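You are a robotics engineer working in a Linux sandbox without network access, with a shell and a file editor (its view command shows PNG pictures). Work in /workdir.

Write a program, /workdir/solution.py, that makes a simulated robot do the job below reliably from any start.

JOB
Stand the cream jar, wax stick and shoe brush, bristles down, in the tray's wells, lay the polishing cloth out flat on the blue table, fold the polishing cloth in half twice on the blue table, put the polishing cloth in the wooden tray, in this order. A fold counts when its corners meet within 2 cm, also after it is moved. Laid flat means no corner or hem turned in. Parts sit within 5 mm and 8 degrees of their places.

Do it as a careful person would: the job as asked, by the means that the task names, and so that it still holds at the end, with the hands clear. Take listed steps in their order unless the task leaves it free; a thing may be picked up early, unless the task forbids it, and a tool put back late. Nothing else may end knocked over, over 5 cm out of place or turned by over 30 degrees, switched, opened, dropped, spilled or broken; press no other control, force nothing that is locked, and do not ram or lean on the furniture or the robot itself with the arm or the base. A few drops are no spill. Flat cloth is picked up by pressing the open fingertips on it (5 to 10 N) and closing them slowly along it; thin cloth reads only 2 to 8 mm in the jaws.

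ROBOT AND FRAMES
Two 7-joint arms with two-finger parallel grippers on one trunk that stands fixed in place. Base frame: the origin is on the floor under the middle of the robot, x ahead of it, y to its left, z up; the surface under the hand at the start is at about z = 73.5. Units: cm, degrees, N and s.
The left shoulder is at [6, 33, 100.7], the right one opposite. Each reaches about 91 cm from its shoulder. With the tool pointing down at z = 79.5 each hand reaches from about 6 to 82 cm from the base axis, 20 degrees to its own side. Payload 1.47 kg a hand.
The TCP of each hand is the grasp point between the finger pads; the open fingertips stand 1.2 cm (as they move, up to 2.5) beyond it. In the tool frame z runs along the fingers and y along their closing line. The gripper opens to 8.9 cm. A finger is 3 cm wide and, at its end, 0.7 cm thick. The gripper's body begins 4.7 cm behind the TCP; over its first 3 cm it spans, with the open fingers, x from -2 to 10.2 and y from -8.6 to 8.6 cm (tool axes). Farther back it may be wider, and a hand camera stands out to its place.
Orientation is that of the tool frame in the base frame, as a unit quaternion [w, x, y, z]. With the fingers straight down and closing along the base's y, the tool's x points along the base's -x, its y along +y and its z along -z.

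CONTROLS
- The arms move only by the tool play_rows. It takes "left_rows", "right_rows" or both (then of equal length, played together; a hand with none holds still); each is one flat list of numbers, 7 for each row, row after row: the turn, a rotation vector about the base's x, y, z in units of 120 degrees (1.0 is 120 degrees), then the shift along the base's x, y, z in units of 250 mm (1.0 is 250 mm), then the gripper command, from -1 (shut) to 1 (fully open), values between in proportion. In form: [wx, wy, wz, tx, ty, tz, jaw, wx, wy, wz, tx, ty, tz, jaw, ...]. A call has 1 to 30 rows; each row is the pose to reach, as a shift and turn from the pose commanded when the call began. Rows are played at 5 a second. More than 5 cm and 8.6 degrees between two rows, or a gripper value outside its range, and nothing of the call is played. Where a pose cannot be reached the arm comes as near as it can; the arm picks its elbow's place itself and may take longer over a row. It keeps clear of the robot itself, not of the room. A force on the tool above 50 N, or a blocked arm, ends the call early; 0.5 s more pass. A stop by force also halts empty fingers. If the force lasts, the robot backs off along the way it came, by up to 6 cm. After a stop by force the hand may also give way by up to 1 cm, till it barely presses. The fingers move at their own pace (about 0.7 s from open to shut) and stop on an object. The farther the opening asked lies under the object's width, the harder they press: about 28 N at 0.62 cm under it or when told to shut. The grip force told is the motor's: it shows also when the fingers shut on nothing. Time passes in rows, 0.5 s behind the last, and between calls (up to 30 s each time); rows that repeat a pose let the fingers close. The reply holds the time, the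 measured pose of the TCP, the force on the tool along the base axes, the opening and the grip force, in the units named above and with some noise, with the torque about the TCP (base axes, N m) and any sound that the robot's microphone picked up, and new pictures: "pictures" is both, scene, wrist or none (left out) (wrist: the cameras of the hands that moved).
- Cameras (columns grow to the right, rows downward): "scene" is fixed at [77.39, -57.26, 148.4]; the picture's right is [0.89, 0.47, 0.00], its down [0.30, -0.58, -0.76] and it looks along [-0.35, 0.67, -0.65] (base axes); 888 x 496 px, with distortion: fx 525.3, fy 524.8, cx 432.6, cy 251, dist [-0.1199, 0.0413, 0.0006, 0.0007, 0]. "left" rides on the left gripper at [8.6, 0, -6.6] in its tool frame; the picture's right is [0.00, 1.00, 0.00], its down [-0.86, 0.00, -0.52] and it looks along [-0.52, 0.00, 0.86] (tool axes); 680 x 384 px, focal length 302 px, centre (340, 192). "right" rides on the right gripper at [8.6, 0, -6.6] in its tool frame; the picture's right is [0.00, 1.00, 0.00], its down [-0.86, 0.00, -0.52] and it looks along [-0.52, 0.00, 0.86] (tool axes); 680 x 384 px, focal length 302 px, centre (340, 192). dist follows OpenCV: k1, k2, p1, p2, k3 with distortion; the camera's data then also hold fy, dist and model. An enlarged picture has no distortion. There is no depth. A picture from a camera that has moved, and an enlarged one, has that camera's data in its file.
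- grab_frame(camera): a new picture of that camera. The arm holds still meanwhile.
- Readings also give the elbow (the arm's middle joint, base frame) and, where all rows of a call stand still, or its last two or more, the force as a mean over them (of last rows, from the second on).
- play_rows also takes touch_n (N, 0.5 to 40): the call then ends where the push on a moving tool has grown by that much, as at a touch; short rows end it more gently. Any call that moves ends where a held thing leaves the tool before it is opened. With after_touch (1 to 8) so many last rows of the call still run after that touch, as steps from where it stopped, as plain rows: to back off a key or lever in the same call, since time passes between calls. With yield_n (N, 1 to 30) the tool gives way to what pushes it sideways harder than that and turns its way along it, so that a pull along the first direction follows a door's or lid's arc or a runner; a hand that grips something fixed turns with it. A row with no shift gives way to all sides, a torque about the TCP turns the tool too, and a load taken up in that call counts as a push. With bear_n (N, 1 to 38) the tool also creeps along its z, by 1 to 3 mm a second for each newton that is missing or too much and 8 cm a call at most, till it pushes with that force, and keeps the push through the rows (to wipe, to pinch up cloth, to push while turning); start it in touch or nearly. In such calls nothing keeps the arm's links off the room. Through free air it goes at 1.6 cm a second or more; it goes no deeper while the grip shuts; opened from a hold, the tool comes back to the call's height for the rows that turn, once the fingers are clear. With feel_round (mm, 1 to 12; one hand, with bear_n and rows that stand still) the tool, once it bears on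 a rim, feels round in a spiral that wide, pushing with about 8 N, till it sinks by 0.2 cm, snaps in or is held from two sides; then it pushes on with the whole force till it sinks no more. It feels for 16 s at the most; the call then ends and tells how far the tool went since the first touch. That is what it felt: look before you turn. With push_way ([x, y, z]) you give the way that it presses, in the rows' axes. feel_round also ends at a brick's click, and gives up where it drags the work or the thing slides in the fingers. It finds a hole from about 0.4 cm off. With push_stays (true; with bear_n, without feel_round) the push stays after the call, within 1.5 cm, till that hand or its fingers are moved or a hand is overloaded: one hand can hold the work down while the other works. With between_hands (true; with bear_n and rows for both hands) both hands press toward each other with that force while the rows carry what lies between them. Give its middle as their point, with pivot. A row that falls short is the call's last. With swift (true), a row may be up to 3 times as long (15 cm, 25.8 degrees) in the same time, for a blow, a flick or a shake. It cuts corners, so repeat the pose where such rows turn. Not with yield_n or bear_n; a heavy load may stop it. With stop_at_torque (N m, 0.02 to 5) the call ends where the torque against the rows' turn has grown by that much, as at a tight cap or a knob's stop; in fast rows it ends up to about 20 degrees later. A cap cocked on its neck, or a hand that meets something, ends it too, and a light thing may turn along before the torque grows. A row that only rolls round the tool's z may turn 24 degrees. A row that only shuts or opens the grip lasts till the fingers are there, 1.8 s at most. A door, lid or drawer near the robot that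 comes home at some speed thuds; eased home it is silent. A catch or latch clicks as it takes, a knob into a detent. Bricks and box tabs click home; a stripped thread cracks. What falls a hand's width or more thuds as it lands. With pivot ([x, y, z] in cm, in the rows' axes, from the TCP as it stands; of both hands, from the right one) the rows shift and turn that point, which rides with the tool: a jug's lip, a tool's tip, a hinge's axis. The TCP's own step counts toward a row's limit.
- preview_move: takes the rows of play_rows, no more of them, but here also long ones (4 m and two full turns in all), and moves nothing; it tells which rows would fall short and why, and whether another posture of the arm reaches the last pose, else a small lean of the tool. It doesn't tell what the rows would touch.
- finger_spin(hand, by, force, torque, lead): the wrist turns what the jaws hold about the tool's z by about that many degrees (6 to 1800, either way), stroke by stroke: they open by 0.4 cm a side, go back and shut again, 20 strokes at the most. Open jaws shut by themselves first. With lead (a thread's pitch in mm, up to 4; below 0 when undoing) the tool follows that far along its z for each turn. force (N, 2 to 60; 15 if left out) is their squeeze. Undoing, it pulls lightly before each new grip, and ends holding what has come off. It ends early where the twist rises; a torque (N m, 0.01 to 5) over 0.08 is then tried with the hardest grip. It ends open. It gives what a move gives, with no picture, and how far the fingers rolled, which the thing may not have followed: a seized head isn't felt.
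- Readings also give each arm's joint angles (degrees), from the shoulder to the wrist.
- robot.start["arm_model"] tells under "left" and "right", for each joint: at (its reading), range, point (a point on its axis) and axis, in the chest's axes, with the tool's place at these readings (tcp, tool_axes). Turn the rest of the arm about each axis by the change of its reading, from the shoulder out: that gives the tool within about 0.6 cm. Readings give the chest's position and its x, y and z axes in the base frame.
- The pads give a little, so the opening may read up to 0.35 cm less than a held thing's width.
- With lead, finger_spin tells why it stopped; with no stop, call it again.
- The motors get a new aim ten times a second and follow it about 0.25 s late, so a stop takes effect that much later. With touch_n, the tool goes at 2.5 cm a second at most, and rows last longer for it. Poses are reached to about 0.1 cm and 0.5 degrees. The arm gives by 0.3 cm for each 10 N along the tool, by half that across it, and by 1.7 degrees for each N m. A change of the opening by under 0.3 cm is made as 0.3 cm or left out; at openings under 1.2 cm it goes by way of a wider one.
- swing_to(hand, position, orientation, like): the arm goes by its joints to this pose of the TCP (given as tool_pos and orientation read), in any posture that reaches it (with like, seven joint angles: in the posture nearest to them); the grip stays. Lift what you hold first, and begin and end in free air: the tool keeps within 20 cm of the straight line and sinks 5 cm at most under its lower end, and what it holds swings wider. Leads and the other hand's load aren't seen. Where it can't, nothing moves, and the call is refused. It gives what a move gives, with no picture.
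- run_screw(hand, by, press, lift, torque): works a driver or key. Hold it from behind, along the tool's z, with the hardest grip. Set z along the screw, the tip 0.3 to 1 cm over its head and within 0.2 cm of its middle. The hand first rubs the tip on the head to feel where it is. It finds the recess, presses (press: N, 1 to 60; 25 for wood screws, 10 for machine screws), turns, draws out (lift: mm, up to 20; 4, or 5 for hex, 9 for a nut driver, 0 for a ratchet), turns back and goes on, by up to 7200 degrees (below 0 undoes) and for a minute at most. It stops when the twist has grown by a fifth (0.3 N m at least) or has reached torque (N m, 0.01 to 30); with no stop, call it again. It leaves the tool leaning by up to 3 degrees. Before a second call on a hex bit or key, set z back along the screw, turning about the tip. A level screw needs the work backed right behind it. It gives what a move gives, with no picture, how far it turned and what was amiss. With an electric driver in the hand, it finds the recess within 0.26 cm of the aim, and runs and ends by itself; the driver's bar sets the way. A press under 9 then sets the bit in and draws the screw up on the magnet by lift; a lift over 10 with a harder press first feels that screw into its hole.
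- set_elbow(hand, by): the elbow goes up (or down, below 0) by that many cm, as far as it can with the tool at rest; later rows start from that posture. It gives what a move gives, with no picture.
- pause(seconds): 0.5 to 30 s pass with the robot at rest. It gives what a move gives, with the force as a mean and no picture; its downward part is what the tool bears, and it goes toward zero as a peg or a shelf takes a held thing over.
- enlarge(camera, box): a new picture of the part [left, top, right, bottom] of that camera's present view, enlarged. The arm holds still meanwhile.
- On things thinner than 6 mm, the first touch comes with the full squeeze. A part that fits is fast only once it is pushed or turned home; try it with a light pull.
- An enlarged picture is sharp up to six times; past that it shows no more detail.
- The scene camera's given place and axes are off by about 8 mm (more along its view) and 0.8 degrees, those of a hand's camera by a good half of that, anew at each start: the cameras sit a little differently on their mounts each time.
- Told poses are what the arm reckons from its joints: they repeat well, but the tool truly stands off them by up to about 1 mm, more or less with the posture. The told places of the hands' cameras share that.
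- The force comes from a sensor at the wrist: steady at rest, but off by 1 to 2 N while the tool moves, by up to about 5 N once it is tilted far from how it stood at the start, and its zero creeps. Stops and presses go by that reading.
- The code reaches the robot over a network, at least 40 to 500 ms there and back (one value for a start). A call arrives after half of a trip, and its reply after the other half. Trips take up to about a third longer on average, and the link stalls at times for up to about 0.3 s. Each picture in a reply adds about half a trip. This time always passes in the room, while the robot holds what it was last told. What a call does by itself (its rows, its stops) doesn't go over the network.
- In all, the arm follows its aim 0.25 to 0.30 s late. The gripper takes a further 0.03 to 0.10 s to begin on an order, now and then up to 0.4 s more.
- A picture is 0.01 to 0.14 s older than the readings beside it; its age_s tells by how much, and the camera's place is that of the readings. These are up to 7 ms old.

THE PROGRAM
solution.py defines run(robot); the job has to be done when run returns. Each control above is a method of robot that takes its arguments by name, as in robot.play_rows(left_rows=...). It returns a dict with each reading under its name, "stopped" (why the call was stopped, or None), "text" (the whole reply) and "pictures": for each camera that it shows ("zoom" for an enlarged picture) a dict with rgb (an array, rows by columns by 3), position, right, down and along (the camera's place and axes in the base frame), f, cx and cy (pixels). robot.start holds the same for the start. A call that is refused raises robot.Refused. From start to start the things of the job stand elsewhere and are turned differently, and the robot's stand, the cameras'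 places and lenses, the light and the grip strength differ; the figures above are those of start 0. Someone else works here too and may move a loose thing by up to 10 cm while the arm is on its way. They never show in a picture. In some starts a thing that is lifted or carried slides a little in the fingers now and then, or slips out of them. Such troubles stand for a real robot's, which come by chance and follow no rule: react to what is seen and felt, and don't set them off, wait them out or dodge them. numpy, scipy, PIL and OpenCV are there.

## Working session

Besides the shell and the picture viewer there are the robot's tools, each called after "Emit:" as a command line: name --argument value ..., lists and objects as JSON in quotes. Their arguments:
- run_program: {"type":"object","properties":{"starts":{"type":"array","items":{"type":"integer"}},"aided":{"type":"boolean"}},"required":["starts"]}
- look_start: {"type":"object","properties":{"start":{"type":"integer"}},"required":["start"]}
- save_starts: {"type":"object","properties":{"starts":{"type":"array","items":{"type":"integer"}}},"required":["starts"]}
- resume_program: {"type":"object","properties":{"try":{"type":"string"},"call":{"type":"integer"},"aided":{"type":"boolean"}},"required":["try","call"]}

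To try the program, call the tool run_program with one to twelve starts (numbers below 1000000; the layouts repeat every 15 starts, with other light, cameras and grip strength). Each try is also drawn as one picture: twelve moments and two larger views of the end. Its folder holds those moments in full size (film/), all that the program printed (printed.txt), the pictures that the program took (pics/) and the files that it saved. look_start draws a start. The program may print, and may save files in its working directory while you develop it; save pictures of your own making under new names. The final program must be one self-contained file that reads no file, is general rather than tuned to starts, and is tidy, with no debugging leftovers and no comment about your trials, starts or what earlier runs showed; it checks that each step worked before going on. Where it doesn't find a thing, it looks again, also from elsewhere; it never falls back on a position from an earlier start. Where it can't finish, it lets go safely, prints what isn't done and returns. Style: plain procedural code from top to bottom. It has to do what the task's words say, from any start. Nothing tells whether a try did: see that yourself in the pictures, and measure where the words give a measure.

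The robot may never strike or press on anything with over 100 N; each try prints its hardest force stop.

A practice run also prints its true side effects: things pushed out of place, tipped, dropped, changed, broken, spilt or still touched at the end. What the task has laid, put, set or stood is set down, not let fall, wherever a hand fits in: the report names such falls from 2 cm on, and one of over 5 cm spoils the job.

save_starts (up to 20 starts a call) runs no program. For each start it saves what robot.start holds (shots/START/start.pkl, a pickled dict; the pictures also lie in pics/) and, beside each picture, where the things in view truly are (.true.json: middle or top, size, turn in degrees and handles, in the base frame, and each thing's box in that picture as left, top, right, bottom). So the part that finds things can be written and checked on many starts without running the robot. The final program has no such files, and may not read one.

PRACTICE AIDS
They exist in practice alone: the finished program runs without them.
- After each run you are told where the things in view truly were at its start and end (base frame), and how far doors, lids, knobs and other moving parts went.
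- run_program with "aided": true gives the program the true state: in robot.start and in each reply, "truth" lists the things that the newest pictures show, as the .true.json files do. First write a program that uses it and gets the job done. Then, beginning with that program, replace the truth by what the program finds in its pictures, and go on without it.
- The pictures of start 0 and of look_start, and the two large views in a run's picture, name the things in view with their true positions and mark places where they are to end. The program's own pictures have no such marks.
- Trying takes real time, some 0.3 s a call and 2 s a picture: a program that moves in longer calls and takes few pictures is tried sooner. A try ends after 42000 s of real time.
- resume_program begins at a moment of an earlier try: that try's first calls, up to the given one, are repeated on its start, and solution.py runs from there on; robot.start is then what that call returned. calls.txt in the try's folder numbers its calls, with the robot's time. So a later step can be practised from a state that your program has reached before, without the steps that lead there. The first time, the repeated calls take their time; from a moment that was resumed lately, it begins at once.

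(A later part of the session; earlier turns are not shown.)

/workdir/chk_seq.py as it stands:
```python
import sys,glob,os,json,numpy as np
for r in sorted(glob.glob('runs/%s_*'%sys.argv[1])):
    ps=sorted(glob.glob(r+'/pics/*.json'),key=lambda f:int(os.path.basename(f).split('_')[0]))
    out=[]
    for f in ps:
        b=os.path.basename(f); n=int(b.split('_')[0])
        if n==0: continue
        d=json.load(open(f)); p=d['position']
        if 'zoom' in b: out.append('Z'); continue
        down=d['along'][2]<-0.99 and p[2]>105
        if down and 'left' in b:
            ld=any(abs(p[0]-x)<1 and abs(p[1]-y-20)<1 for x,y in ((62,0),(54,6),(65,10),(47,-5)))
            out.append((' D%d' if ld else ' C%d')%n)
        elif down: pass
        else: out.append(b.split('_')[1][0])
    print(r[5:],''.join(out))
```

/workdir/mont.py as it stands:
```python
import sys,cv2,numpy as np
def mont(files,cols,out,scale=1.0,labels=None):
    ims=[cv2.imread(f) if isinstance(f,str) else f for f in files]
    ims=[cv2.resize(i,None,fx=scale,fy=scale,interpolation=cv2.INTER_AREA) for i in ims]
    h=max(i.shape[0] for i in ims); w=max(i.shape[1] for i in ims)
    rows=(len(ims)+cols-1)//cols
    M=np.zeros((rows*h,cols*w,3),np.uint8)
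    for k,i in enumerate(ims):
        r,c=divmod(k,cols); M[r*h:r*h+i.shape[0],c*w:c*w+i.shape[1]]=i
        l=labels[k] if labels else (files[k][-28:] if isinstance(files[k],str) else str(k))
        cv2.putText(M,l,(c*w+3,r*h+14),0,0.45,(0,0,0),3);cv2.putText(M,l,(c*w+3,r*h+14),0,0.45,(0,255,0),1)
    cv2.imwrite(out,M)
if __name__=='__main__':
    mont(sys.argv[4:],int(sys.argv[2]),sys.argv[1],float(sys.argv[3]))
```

```bash
cd /workdir && python3 chk_seq.py 099 | cut -c1-900
```

```text
099_start140  D4rllrr D29lllll D54lllll D79lllll C102l C126l C148l C169 C172l C196l C218l C240l C260l C279 C281ZZr C294lrlrlr C321 C323ZZr C338lrr C352lrlrlr C379 C384 C386ZZ
099_start141  D5rllrr D30lll D50 D55lllll D79r D92lllll D114lll D130l D137rll D159ll D177llllll C200l C222l C244l C265l C286r C301l C319l C340l C360l C381l C401l C422l C442l C459 C462ZZr C474lrlrlr C501 C503ZZr C518lrr C531lrlrlr C558 C562 C564ZZ
099_start142  D4rllrr D29lllll D53lllll D79lllll C102l C126l C146l C169l C192l C214l C236l C250l C273l C293l C315l C332 C334ZZr C348lrlrlr C374 C376ZZr C391lrr C406lrlrlr C433 C437 C439ZZ
099_start143  D5rllrr D30lllll D54lllll D78ll D97lllll C119r C140r C160l C183l C205l C227l C249l C271l C292l C315l C335l C355l C376l C393 C395ZZr C408lrlrlr C435 C437ZZr C452lrr C465lrlrlr C492 C496 C498ZZ
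099_start144  D7rllrr D32lllll D57lllll D83lllll C106l C129l C152l C175l C198l C218l C237 C239ZZr C253lrlrlr C279 C281ZZr C297lrr C312lrlrlr C339 C343 C345ZZ
099_start145  D5rllrr D30lllll D55lllll D88lllll C111r C131l C154l C178l C220l C242l C264r C279l C301l C321l C339 C341ZZr C355lrlrlr C382 C384ZZr C399lrr C413lrlrlr C440 C444 C446ZZ
099_start146  D4rllrr D29lllll D53lllll D78lllll C101l C126l C149l C172r C203l C225l C247l C268l C289l C310l C328 C330ZZr C343lrlrlr C370 C372ZZr C387r C397lrr C412lr C431lrr C444lrlrlr C472 C476 C478ZZ
099_start147  D4rllrr D29lll D50lllll D75lllll D98lllll C121l C145l C168l C190l C214l C236l C264l C282 C284ZZr C297lrlrlr C325 C327ZZr C342lrr C356lrlrlr C383 C387 C389ZZ
099_start148  D4rllrr D29lllll D54lllll D80lllll C103l C127l C150l C173l C197l C219l C241l C262l C283l C301 C303ZZr C316lrlrlr C343 C345ZZ C351l C369l C390l C410l C431l C451l C468 C470ZZr C483lrlrlr C510 C512ZZr C527lrr C540lrlrlr C567 C571 C573ZZ
099_start149  D4rllrr D34lllll D59lllll D86lllll C110l C118l C138l C161l C184l C207l C229l C251r C265 C269l C291r C309l C331l C352l C373l C395l C424l C444 C446ZZr C460lrr C475lrlrlr C502 C506l C524l C542l C560l C580l C600l C614l C634l C654l C675l C695l C712 C714ZZr C728lrr C743lrlrlr C769 C771ZZr C785lrr C798lr C816lrr C831lrlrlrlrlrlrlrlrlrlrlrlrlrlrlrlrlrlrlrlrlrlrlrlrlrlrlrlrlrlrlrlrlrlrlrlrlrlrlrlrlrlrlrlrlrlrlrlrlrlrlrlrlrlrlrlrlrlrlrlrlrlrlrlrlrlrlrlrlrlrlrlrlrlrlrlrlrlrlrlrlrlrlrlrlrlrlrlrlrlrlrlrlrlrlrlrlrlrlrlrlrlrlrlrlrlrlrlrlrlrlrlrlrlrlrlrlrlrlrlrlrlrlr
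099_start150  D5rllrr D30lllll D56lllll D82lllll C105r C127l C151l C174l C196l C217l C235 C237ZZr C251lrlrlr C279 C281ZZr C296lrr C310lrlrlr C338 C342 C344ZZ
099_start151  D4rllrr D29lllll D55lllll D81lll D101lllll C123r C143l C167l C189l C209 C211ZZr C224lrlrlr C252 C254ZZr C268lrr C282lrlrlr C310 C314 C316ZZ
```

View /workdir/runs/099_start149/film.png

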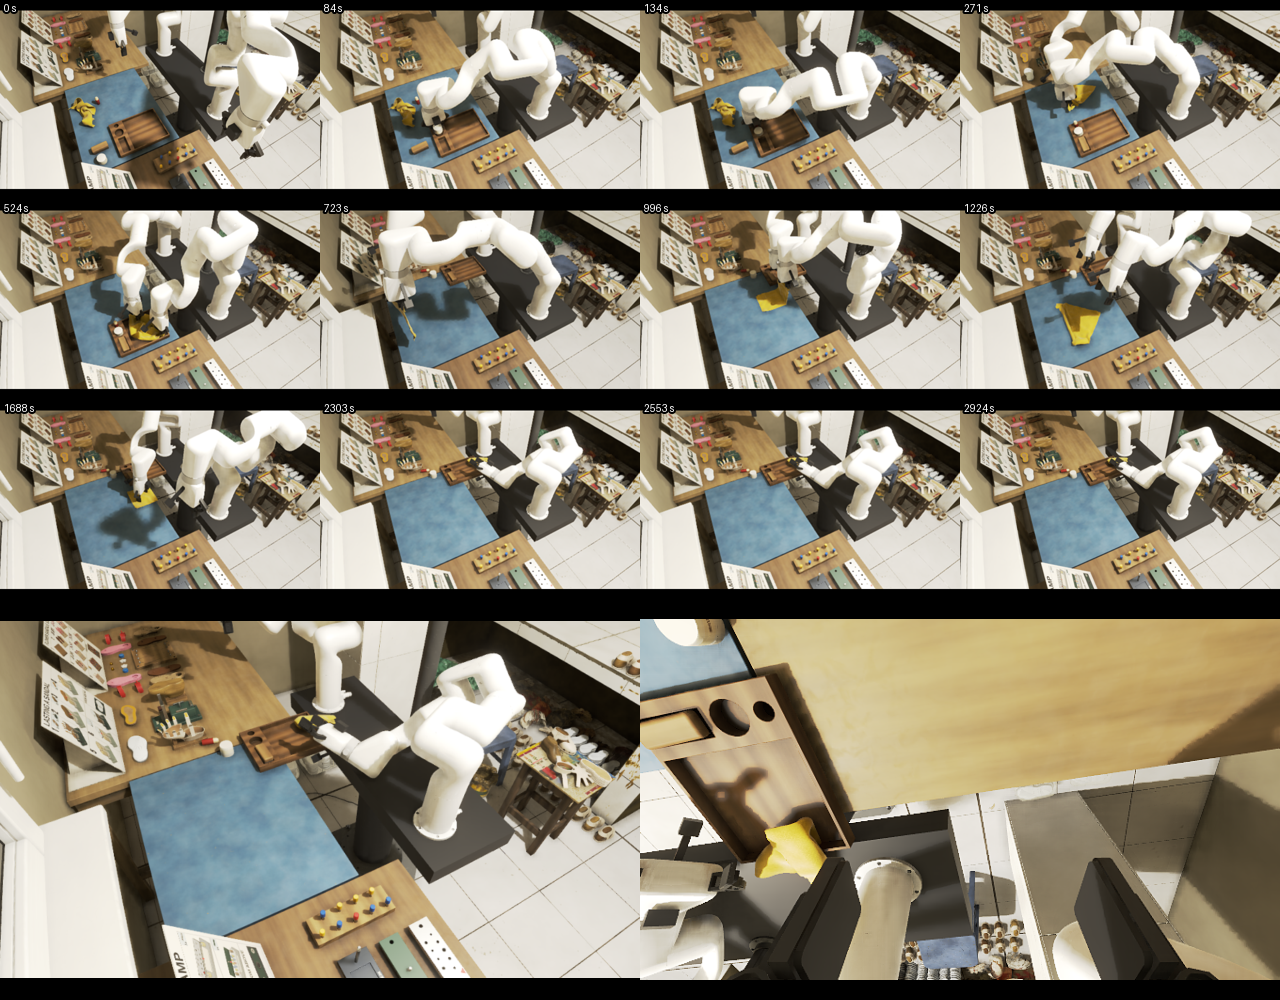

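```bash
cd /workdir && R=runs/099_start149/pics; ls $R | grep png | awk -F_ '$1>=229 && $1<=312' | tr '\n' ' '; python3 mont.py tmp/a.png 3 0.8 $(ls $R | grep png | awk -F_ -v R=$R '$1>=251 && $1<=310 {print R"/"$0}'); sed -n 222,275p runs/099_start149/calls.txt | tr '\n' ';'
```

```text
229_left.png 230_right.png 233_left.png 251_left.png 252_right.png 255_right.png 265_left.png 266_right.png 269_left.png 270_right.png 273_left.png 291_left.png 292_right.png 296_right.png 309_left.png 310_right.png 222 505.6 s grab_frame;223 506.1 s grab_frame;224 509.1 s play_rows;225 510.7 s swing_to;226 511.0 s grab_frame;227 511.6 s grab_frame;228 513.1 s preview_move;229 516.2 s play_rows;230 516.6 s grab_frame;231 520.9 s play_rows;232 522.6 s play_rows;233 524.5 s play_rows;234 527.6 s play_rows;235 529.4 s play_rows;236 531.5 s play_rows;237 535.7 s play_rows;238 541.0 s play_rows;239 548.1 s play_rows;240 549.8 s play_rows;241 551.6 s play_rows;242 553.6 s play_rows;243 556.9 s play_rows;244 558.4 s play_rows;245 561.1 s play_rows;246 561.5 s grab_frame;247 562.0 s grab_frame;248 565.5 s play_rows;249 565.8 s preview_move;250 568.9 s play_rows;251 569.3 s grab_frame;252 572.8 s play_rows;253 575.2 s play_rows;254 578.3 s play_rows;255 580.0 s play_rows;256 581.9 s play_rows;257 585.2 s play_rows;258 592.1 s play_rows;259 594.1 s play_rows;260 597.4 s play_rows;261 599.1 s play_rows;262 602.2 s play_rows;263 602.5 s grab_frame;264 603.1 s grab_frame;265 604.0 s preview_move;266 607.4 s play_rows;267 607.8 s grab_frame;268 611.3 s play_rows;269 613.6 s play_rows;270 616.0 s play_rows;271 619.1 s play_rows;272 620.8 s play_rows;273 623.3 s play_rows;274 626.5 s play_rows;275 629.4 s play_rows;
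```

View /workdir/tmp/a.png

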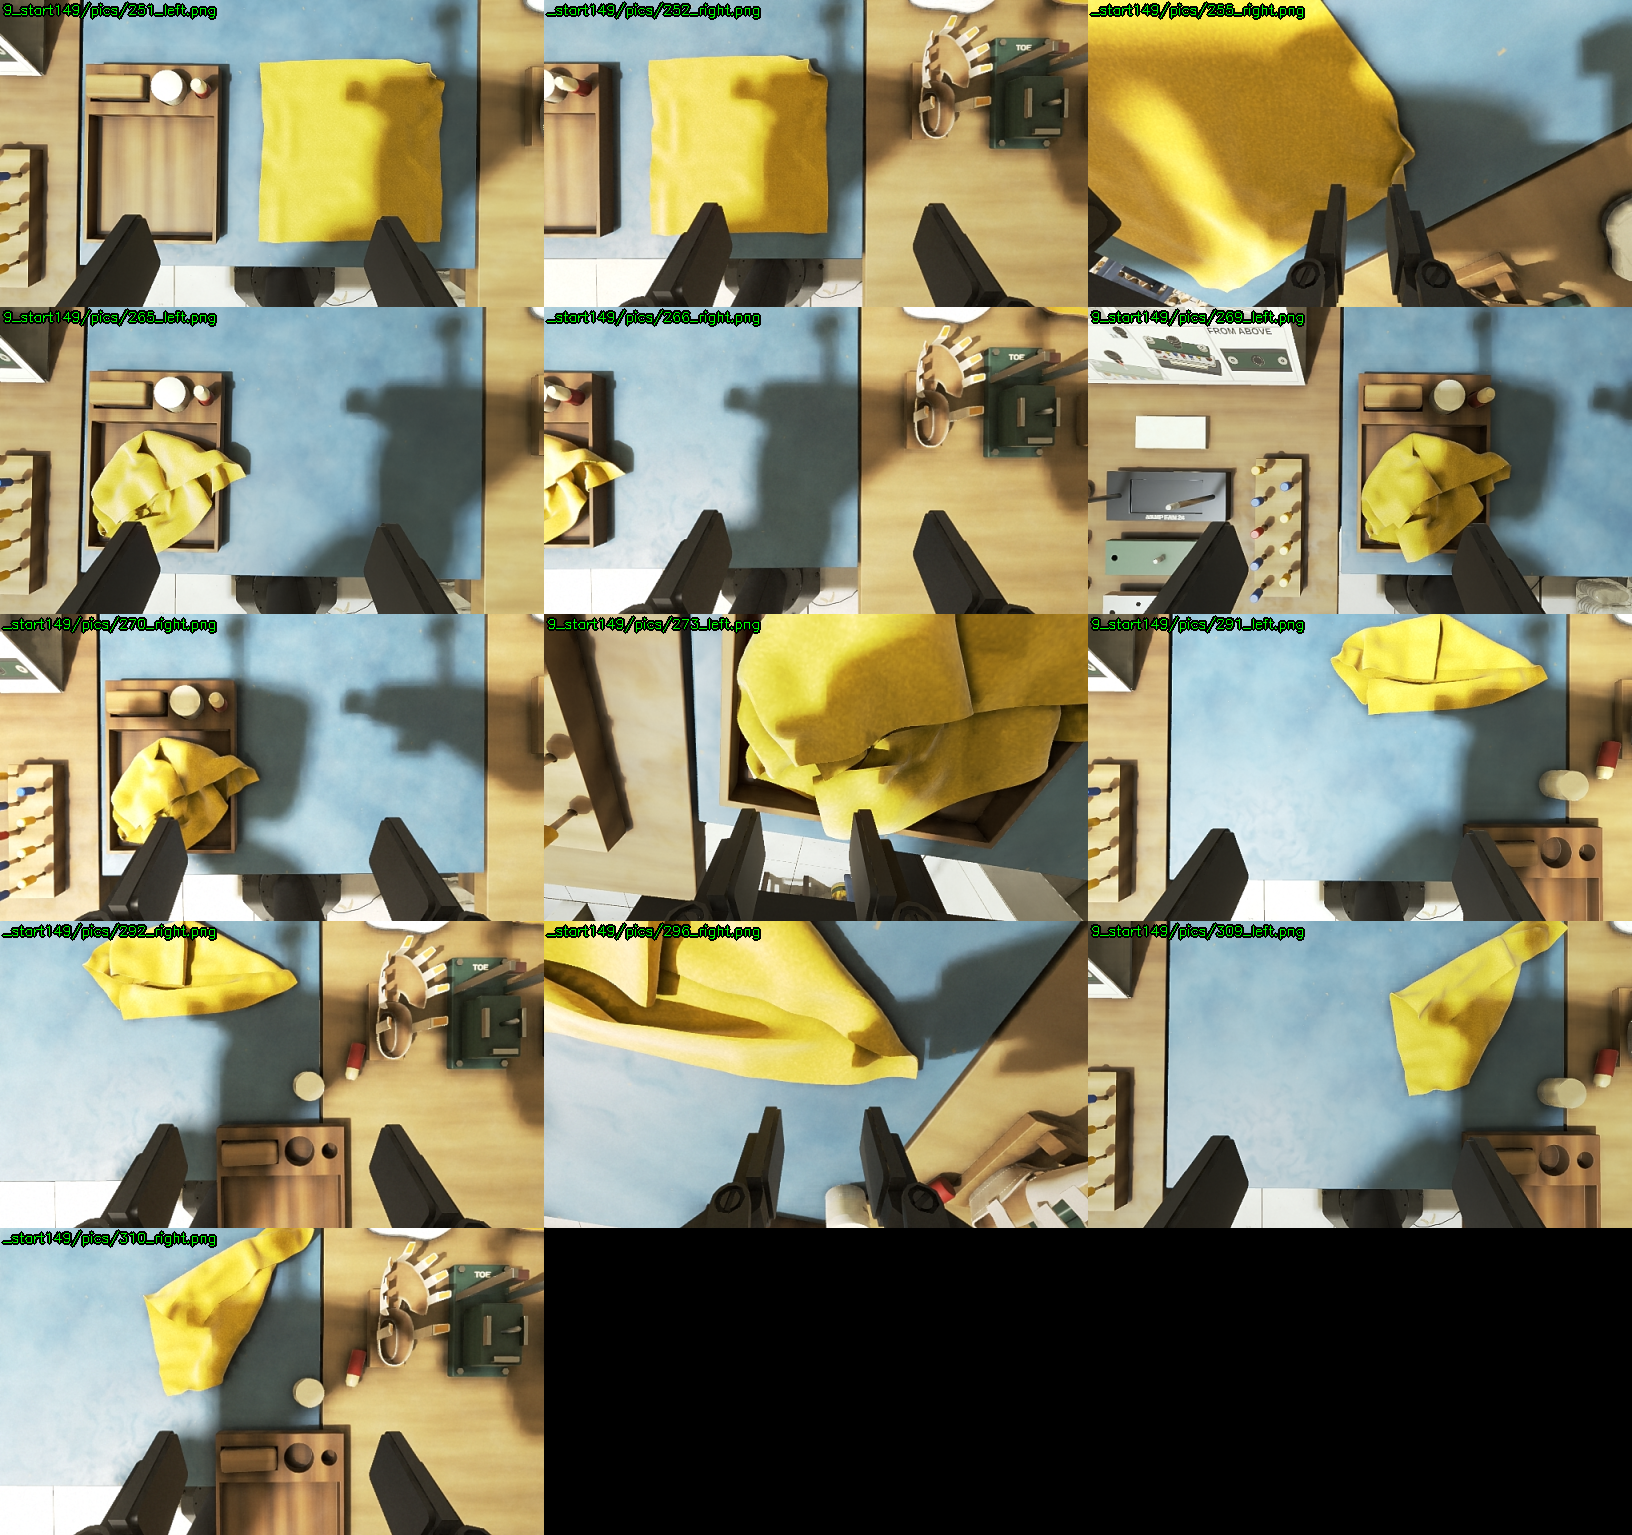

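```bash
cd /workdir && sed -n 205,223p runs/099_start149/calls.txt | tr '\n' ';'; echo; sed -n 10,36p solution.py; sed -n 100,310p solution.py; grep -n "^PINCH_WIDTH\|^TRAY_\|^BAY_\|^CLOTH\|^WELLS" solution.py; sed -n 1446,1476p solution.py
```

```text
205 468.6 s play_rows;206 470.1 s play_rows;207 472.6 s play_rows;208 473.9 s swing_to;209 474.3 s grab_frame;210 474.9 s grab_frame;211 475.5 s preview_move;212 479.4 s play_rows;213 479.8 s grab_frame;214 483.3 s play_rows;215 485.6 s play_rows;216 487.9 s play_rows;217 490.6 s play_rows;218 497.5 s play_rows;219 499.4 s play_rows;220 501.7 s play_rows;221 505.2 s play_rows;222 505.6 s grab_frame;223 506.1 s grab_frame;
import cv2
import numpy as np
from scipy import ndimage
from scipy.optimize import least_squares
from scipy.spatial.distance import cdist
from scipy.spatial.transform import Rotation

HANDS = ("left", "right")
OTHER = {"left": "right", "right": "left"}
SIDE = {"left": 1.0, "right": -1.0}
SHOULDER = {"left": np.array([6.0, 33.0, 100.7]), "right": np.array([6.0, -33.0, 100.7])}
ARM_LENGTH, WRIST_BACK, WRIST_ASIDE = 64.9, 24.7, 7.6
FULL_OPEN, PINCH_WIDTH = 8.89, 4.0
CAMERA_IN_TOOL = np.array([8.6, 0.0, -6.6])
CAMERA_PITCH = 31.0
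UP = np.array([0.0, 0.0, 1.0])

TRAY_SIZE, TRAY_HEIGHT, TRAY_FLOOR = (27.0, 20.0), 2.6, 0.6
BAY_MIDDLE, BAY_SIZE = np.array([-3.5, 0.0]), 18.8
WELLS = {"cream jar": np.array([9.75, -3.05]), "wax stick": np.array([9.75, -7.8]),
         "shoe brush": np.array([9.75, 4.75])}
CLOTH_SIZE = 30.0

S = {}


# ---------------------------------------------------------------- geometry
def tip_length(width):
    """How far the fingertips stand beyond the TCP at this opening."""
    return float(np.interp(width, [0, 1.5, 3, 5, 7, 8.9], [2.45, 2.5, 2.47, 2.3, 1.87, 1.25]))


def outward(hand, point):
    return angle_of(np.asarray(point)[:2] - SHOULDER[hand][:2])


def spare_reach(hand, hand_pose):
    """How much arm length is left at this pose; below zero it is out of reach."""
    position, heading, lean = hand_pose
    if abs(heading - outward(hand, position)) > 158:
        return -99.0
    z = tool_axes(heading, lean)[:, 2]
    arm = position - WRIST_BACK * z - SHOULDER[hand]
    along = arm @ z
    return ARM_LENGTH - np.hypot(along, length(arm - along * z) - WRIST_ASIDE)


def reaching(hand, position, heading, lean=(0.0, 0.0), spare=1.0):
    """This pose, with the fingers leaning outward as far as is needed to reach it."""
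    for extra in range(0, 60, 2):
        candidate = pose(position, heading, np.array(lean) + extra * way(outward(hand, position)))
        if spare_reach(hand, candidate) >= spare:
            break
    return candidate


# ---------------------------------------------------------------- room for the hand

def finger_points(width):
    tip = tip_length(width)
    return np.array([[x, side * (width / 2 + y), tip - back] for side in (-1, 1) for x in (-1.5, 0, 1.5)
                     for back, thick in ((0, 0.7), (1.5, 1.1), (3, 1.5), (5, 2.2)) for y in (0, thick)])


def body_points(width):
    knuckles = [[x, y * (width / 2 + 4.2), -4.7] for x in (-2, 2) for y in (-1, -0.6, 0, 0.6, 1)]
    camera = [[x, y, z] for x in (6, 8, 10.2) for y in (-4.7, -2.3, 0, 2.3, 4.7) for z in (-4.7, -8)]
    return np.vstack([knuckles, camera, lathe((5.6, -8.0), (5.6, -15.0), (5.6, -25.0))[::2]])


def in_base(points, hand_pose):
    return hand_pose[0] + points @ tool_axes(*hand_pose[1:]).T


def hand_points(hand_pose, width=PINCH_WIDTH):
    return in_base(np.vstack([finger_points(width), body_points(width)]), hand_pose)


def intrusions(points):
    """How deep each point is in the space kept for things behind, left of and right of the table."""
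    x, y, height = points[:, 0], points[:, 1], points[:, 2] - S["z"]
    (_, right), (far, left) = S["table"]
    return np.array([np.minimum(x - far, 2.0 * (height - 18.5)),
                     np.minimum(y - left - 5.5, 8.0 + 1.5 * np.maximum(x - far + 26.0, 0.0) - height),
                     np.minimum(right - 4.0 - y, 14.0 - height)])


def kept_clear(hand_pose, width):
    """This pose, pushed back toward the table as far as the hand intrudes on the surroundings."""
    if S["table"] is None:
        return hand_pose
    behind, left, right = np.maximum(intrusions(in_base(body_points(width), hand_pose)).max(1), 0.0)
    return shifted(hand_pose, [-behind, right - left, 0.0])


# ---------------------------------------------------------------- motion

def tcp(hand):
    return np.array(S["now"][hand + "_tool_pos"], float)


def axes_now(hand):
    w, x, y, z = S["now"][hand + "_orientation"]
    return Rotation.from_quat([x, y, z, w]).as_matrix()


def pose_now(hand):
    roll = SIDE[hand] * S["now"][hand + "_joint angles"][6]
    return pose(tcp(hand), *heading_and_lean(axes_now(hand), outward(hand, tcp(hand)) + roll))


def opening(hand):
    return float(S["now"][hand + "_grip_width"])


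def force(hand):
    return np.array(S["now"][hand + "_ft_force"], float)


def jaw_command(width):
    return float(np.clip(2 * width / FULL_OPEN - 1, -1, 1))


def play(rows, **options):
    """Play rows for one or both hands; tells whether the call was stopped early."""
    flat = {hand + "_rows": [float(v) for row in own for v in row] for hand, own in rows.items()}
    S["now"] = S["robot"].play_rows(pictures="none", **flat, **options)
    return bool(S["now"]["stopped"])


def spaced(paths, step):
    """The hands' paths with poses put in between, in step with each other and near enough to be rows."""
    track = {hand: [pose_now(hand)] for hand in paths}
    for leg in zip(*paths.values()):
        starts = [own[-1] for own in track.values()]
        count = max(max(length(b[0] - a[0]) / step, np.hypot(b[1] - a[1], length(b[2] - a[2])) / 7.8)
                    for a, b in zip(starts, leg))
        count = max(1, int(np.ceil(count - 1e-6)))
        for own, a, b in zip(track.values(), starts, leg):
            own += [tuple(u + (v - u) * (i + 1) / count for u, v in zip(a, b)) for i in range(count)]
    return track


def rows_to(hand, poses, widths=None):
    """The rows that take this hand from where it is through these poses and openings."""
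    origin, back = tcp(hand), axes_now(hand).T
    widths = [S["width"][hand]] * len(poses) if widths is None else widths
    return [[*Rotation.from_matrix(tool_axes(heading, lean) @ back).as_rotvec(degrees=True) / 120,
             *(position - origin) / 25, jaw_command(width)] for (position, heading, lean), width in zip(poses, widths)]


def reachable(paths):
    """Whether the arms can follow these paths together."""
    rows = {hand + "_rows": np.ravel(rows_to(hand, poses)).tolist() for hand, poses in paths.items()}
    try:
        text = S["robot"].preview_move(**rows)["text"]
    except S["robot"].Refused:
        return False
    return "fall short" not in text


def move(paths, step=4.0, widths=None, settle=1, **options):
    """Take each hand through its list of poses, in step; tells whether it was stopped."""
    S["width"].update(widths or {})
    ahead = {hand: [kept_clear(own, S["width"][hand]) for own in poses[1:] + poses[-1:] * settle]
             for hand, poses in spaced(paths, step).items()}
    shortfalls = 0
    while all(ahead.values()):
        track = spaced(ahead, min(step + 0.5, 4.9))
        if play({hand: rows_to(hand, poses[1:31]) for hand, poses in track.items()}, **options):
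            return True
        short = re.search(r"out of reach.*?row (\d+)", S["now"]["text"])
        shortfalls += short is not None
        if shortfalls > 3 or "the other arm" in S["now"]["text"]:
            return True
        ahead = {hand: poses[31 if short is None else int(short[1]) + 1:] for hand, poses in track.items()}
    return False


def unwind(hand):
    """Bring the elbow back over the line from shoulder to wrist if the arm has wound up; the tool stays."""
    like = [-SIDE[hand] * outward(hand, tcp(hand)), -10.0, 0.0, 124.0, 0.0, 35.0, 25.0]
    for _ in range(2):
        if -45 < S["now"][hand + "_joint angles"][2] < {"left": 40, "right": 12}[hand]:
            return
        try:
            S["now"] = S["robot"].swing_to(hand=hand, position=tcp(hand).tolist(), like=like,
                                           orientation=S["now"][hand + "_orientation"])
            return
        except S["robot"].Refused:
            S["now"] = S["robot"].set_elbow(hand=hand, by=20.0)


def go(hand, *poses, width=None, **options):
    return move({hand: list(poses)}, widths=None if width is None else {hand: width}, **options)


def set_jaws(widths, rows=1, wait=2, **options):
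    """Open or shut the fingers over so many rows, with the hands at rest."""
    ramp = {hand: np.linspace(opening(hand), width, rows + 1)[1:] for hand, width in widths.items()}
    S["width"].update(widths)
    return play({hand: [[0] * 6 + [jaw_command(w)] for w in [*own, *[own[-1]] * wait]]
                 for hand, own in ramp.items()}, **options)


def touch_down(hand, depth, push=3.0, step=0.3):
    """Lower the hand by at most this depth; tells whether it met something."""
    return go(hand, shifted(pose_now(hand), -depth * UP), step=step, settle=0, touch_n=push)


def parked(hand):
    return pose([36.0, SIDE[hand] * 47.0 - 5.0, S["z"] + 32.0], SIDE[hand] * 10.0)


def raised(hand, height):
    """The present pose, lifted to at least this height over the table."""
    position, heading, lean = pose_now(hand)
    return reaching(hand, at_height(position, max(height, position[2] - S["z"])), heading, lean, spare=0.3)


def park(*hands):
    hands = [hand for hand in hands if length(tcp(hand) - parked(hand)[0]) > 2]
    if hands:
        move({hand: [raised(hand, 18.0), parked(hand)] for hand in hands}, step=4.8, settle=0)


def approach(hand, target, height):
    """A path to this pose that keeps at this height over the table on its way."""
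    over = reaching(hand, at_height(target[0], max(height, target[0][2] - S["z"])), *target[1:], spare=0.3)
    return [raised(hand, height), over, target]


def travel(targets, widths=None, height=14.0):
    """Bring empty hands to these poses, keeping above the things on the table."""
    return move({hand: approach(hand, target, height) for hand, target in targets.items()}, step=4.8, widths=widths)


# ---------------------------------------------------------------- cameras
27:TRAY_SIZE, TRAY_HEIGHT, TRAY_FLOOR = (27.0, 20.0), 2.6, 0.6
28:BAY_MIDDLE, BAY_SIZE = np.array([-3.5, 0.0]), 18.8
29:WELLS = {"cream jar": np.array([9.75, -3.05]), "wax stick": np.array([9.75, -7.8]),
31:CLOTH_SIZE = 30.0


def draw_cloth_away(pictures):
    """Press the open fingertips on the crumpled cloth and slide it away from the things that it crowds."""
    S["drawn"] += 1
    line, feet = cloth_outline(pictures, 1.0), np.array([frame[0][:2] for frame in S["frames"].values()])
    if line is None:
        return

    def depth(points):
        return np.array([cv2.pointPolygonTest(np.float32(line), point, True) for point in points.tolist()])

    def crowding(shift):
        astray = ~over_table(line + shift, -1.0) | over_tray(line + shift, 1.0)
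        return sum(depth(feet - share * shift).max() for share in (0.25, 0.5, 0.75, 1.0)) + 40 * astray.mean()

    shift = np.append(min(circle((0, 0), 7.0), key=crowding), 0.0)
    spots = map_points(line.min(0), line.max(0), 0.5, 0.0).reshape(-1, 3)[:, :2]
    spot = spots[np.argmax(np.minimum(depth(spots), cdist(spots, feet).min(1) - 4.0))]
    presses = [(hand, pinch_pose(spot, outward(hand, spot) + turn, pitch))
               for hand, turn, pitch in product(HANDS, range(-90, 91, 30), (0, 10, 20))]
    hand, press = min(presses, key=lambda own: strain(*own) + strain(own[0], shifted(own[1], shift))
                      + length(own[1][2]) / 10 + abs(unit(shift)[:2] @ way(own[1][1] + 90.0))
                      + 9.0 * (clearance(hand_points(own[1]), None) < 0.4) - SIDE[own[0]] * spot[1] / 20)
    park(OTHER[hand])
    if hover({hand: press}, line, PINCH_WIDTH):
        come_down({hand: press})
        start = shifted(pose_now(hand), -0.2 * UP)
        go(hand, start, shifted(start, shift), step=0.5, touch_n=20.0)
        go(hand, raised(hand, 10.0), step=1.5, settle=0)
```

```bash
cd /workdir && md5sum solution.py old/solution099.py && ls src && wc -l src/* solution.py
```

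```text
de5af9f5db7dc55f03ba83871792cbbd  solution.py
de5af9f5db7dc55f03ba83871792cbbd  old/solution099.py
a_core.py
b_vision.py
c_items.py
d_cloth.py
e_spread.py
f_fold.py
y_main.py
   323 src/a_core.py
   478 src/b_vision.py
   397 src/c_items.py
   149 src/d_cloth.py
   382 src/e_spread.py
   322 src/f_fold.py
    77 src/y_main.py
  2039 solution.py
  4167 total
```

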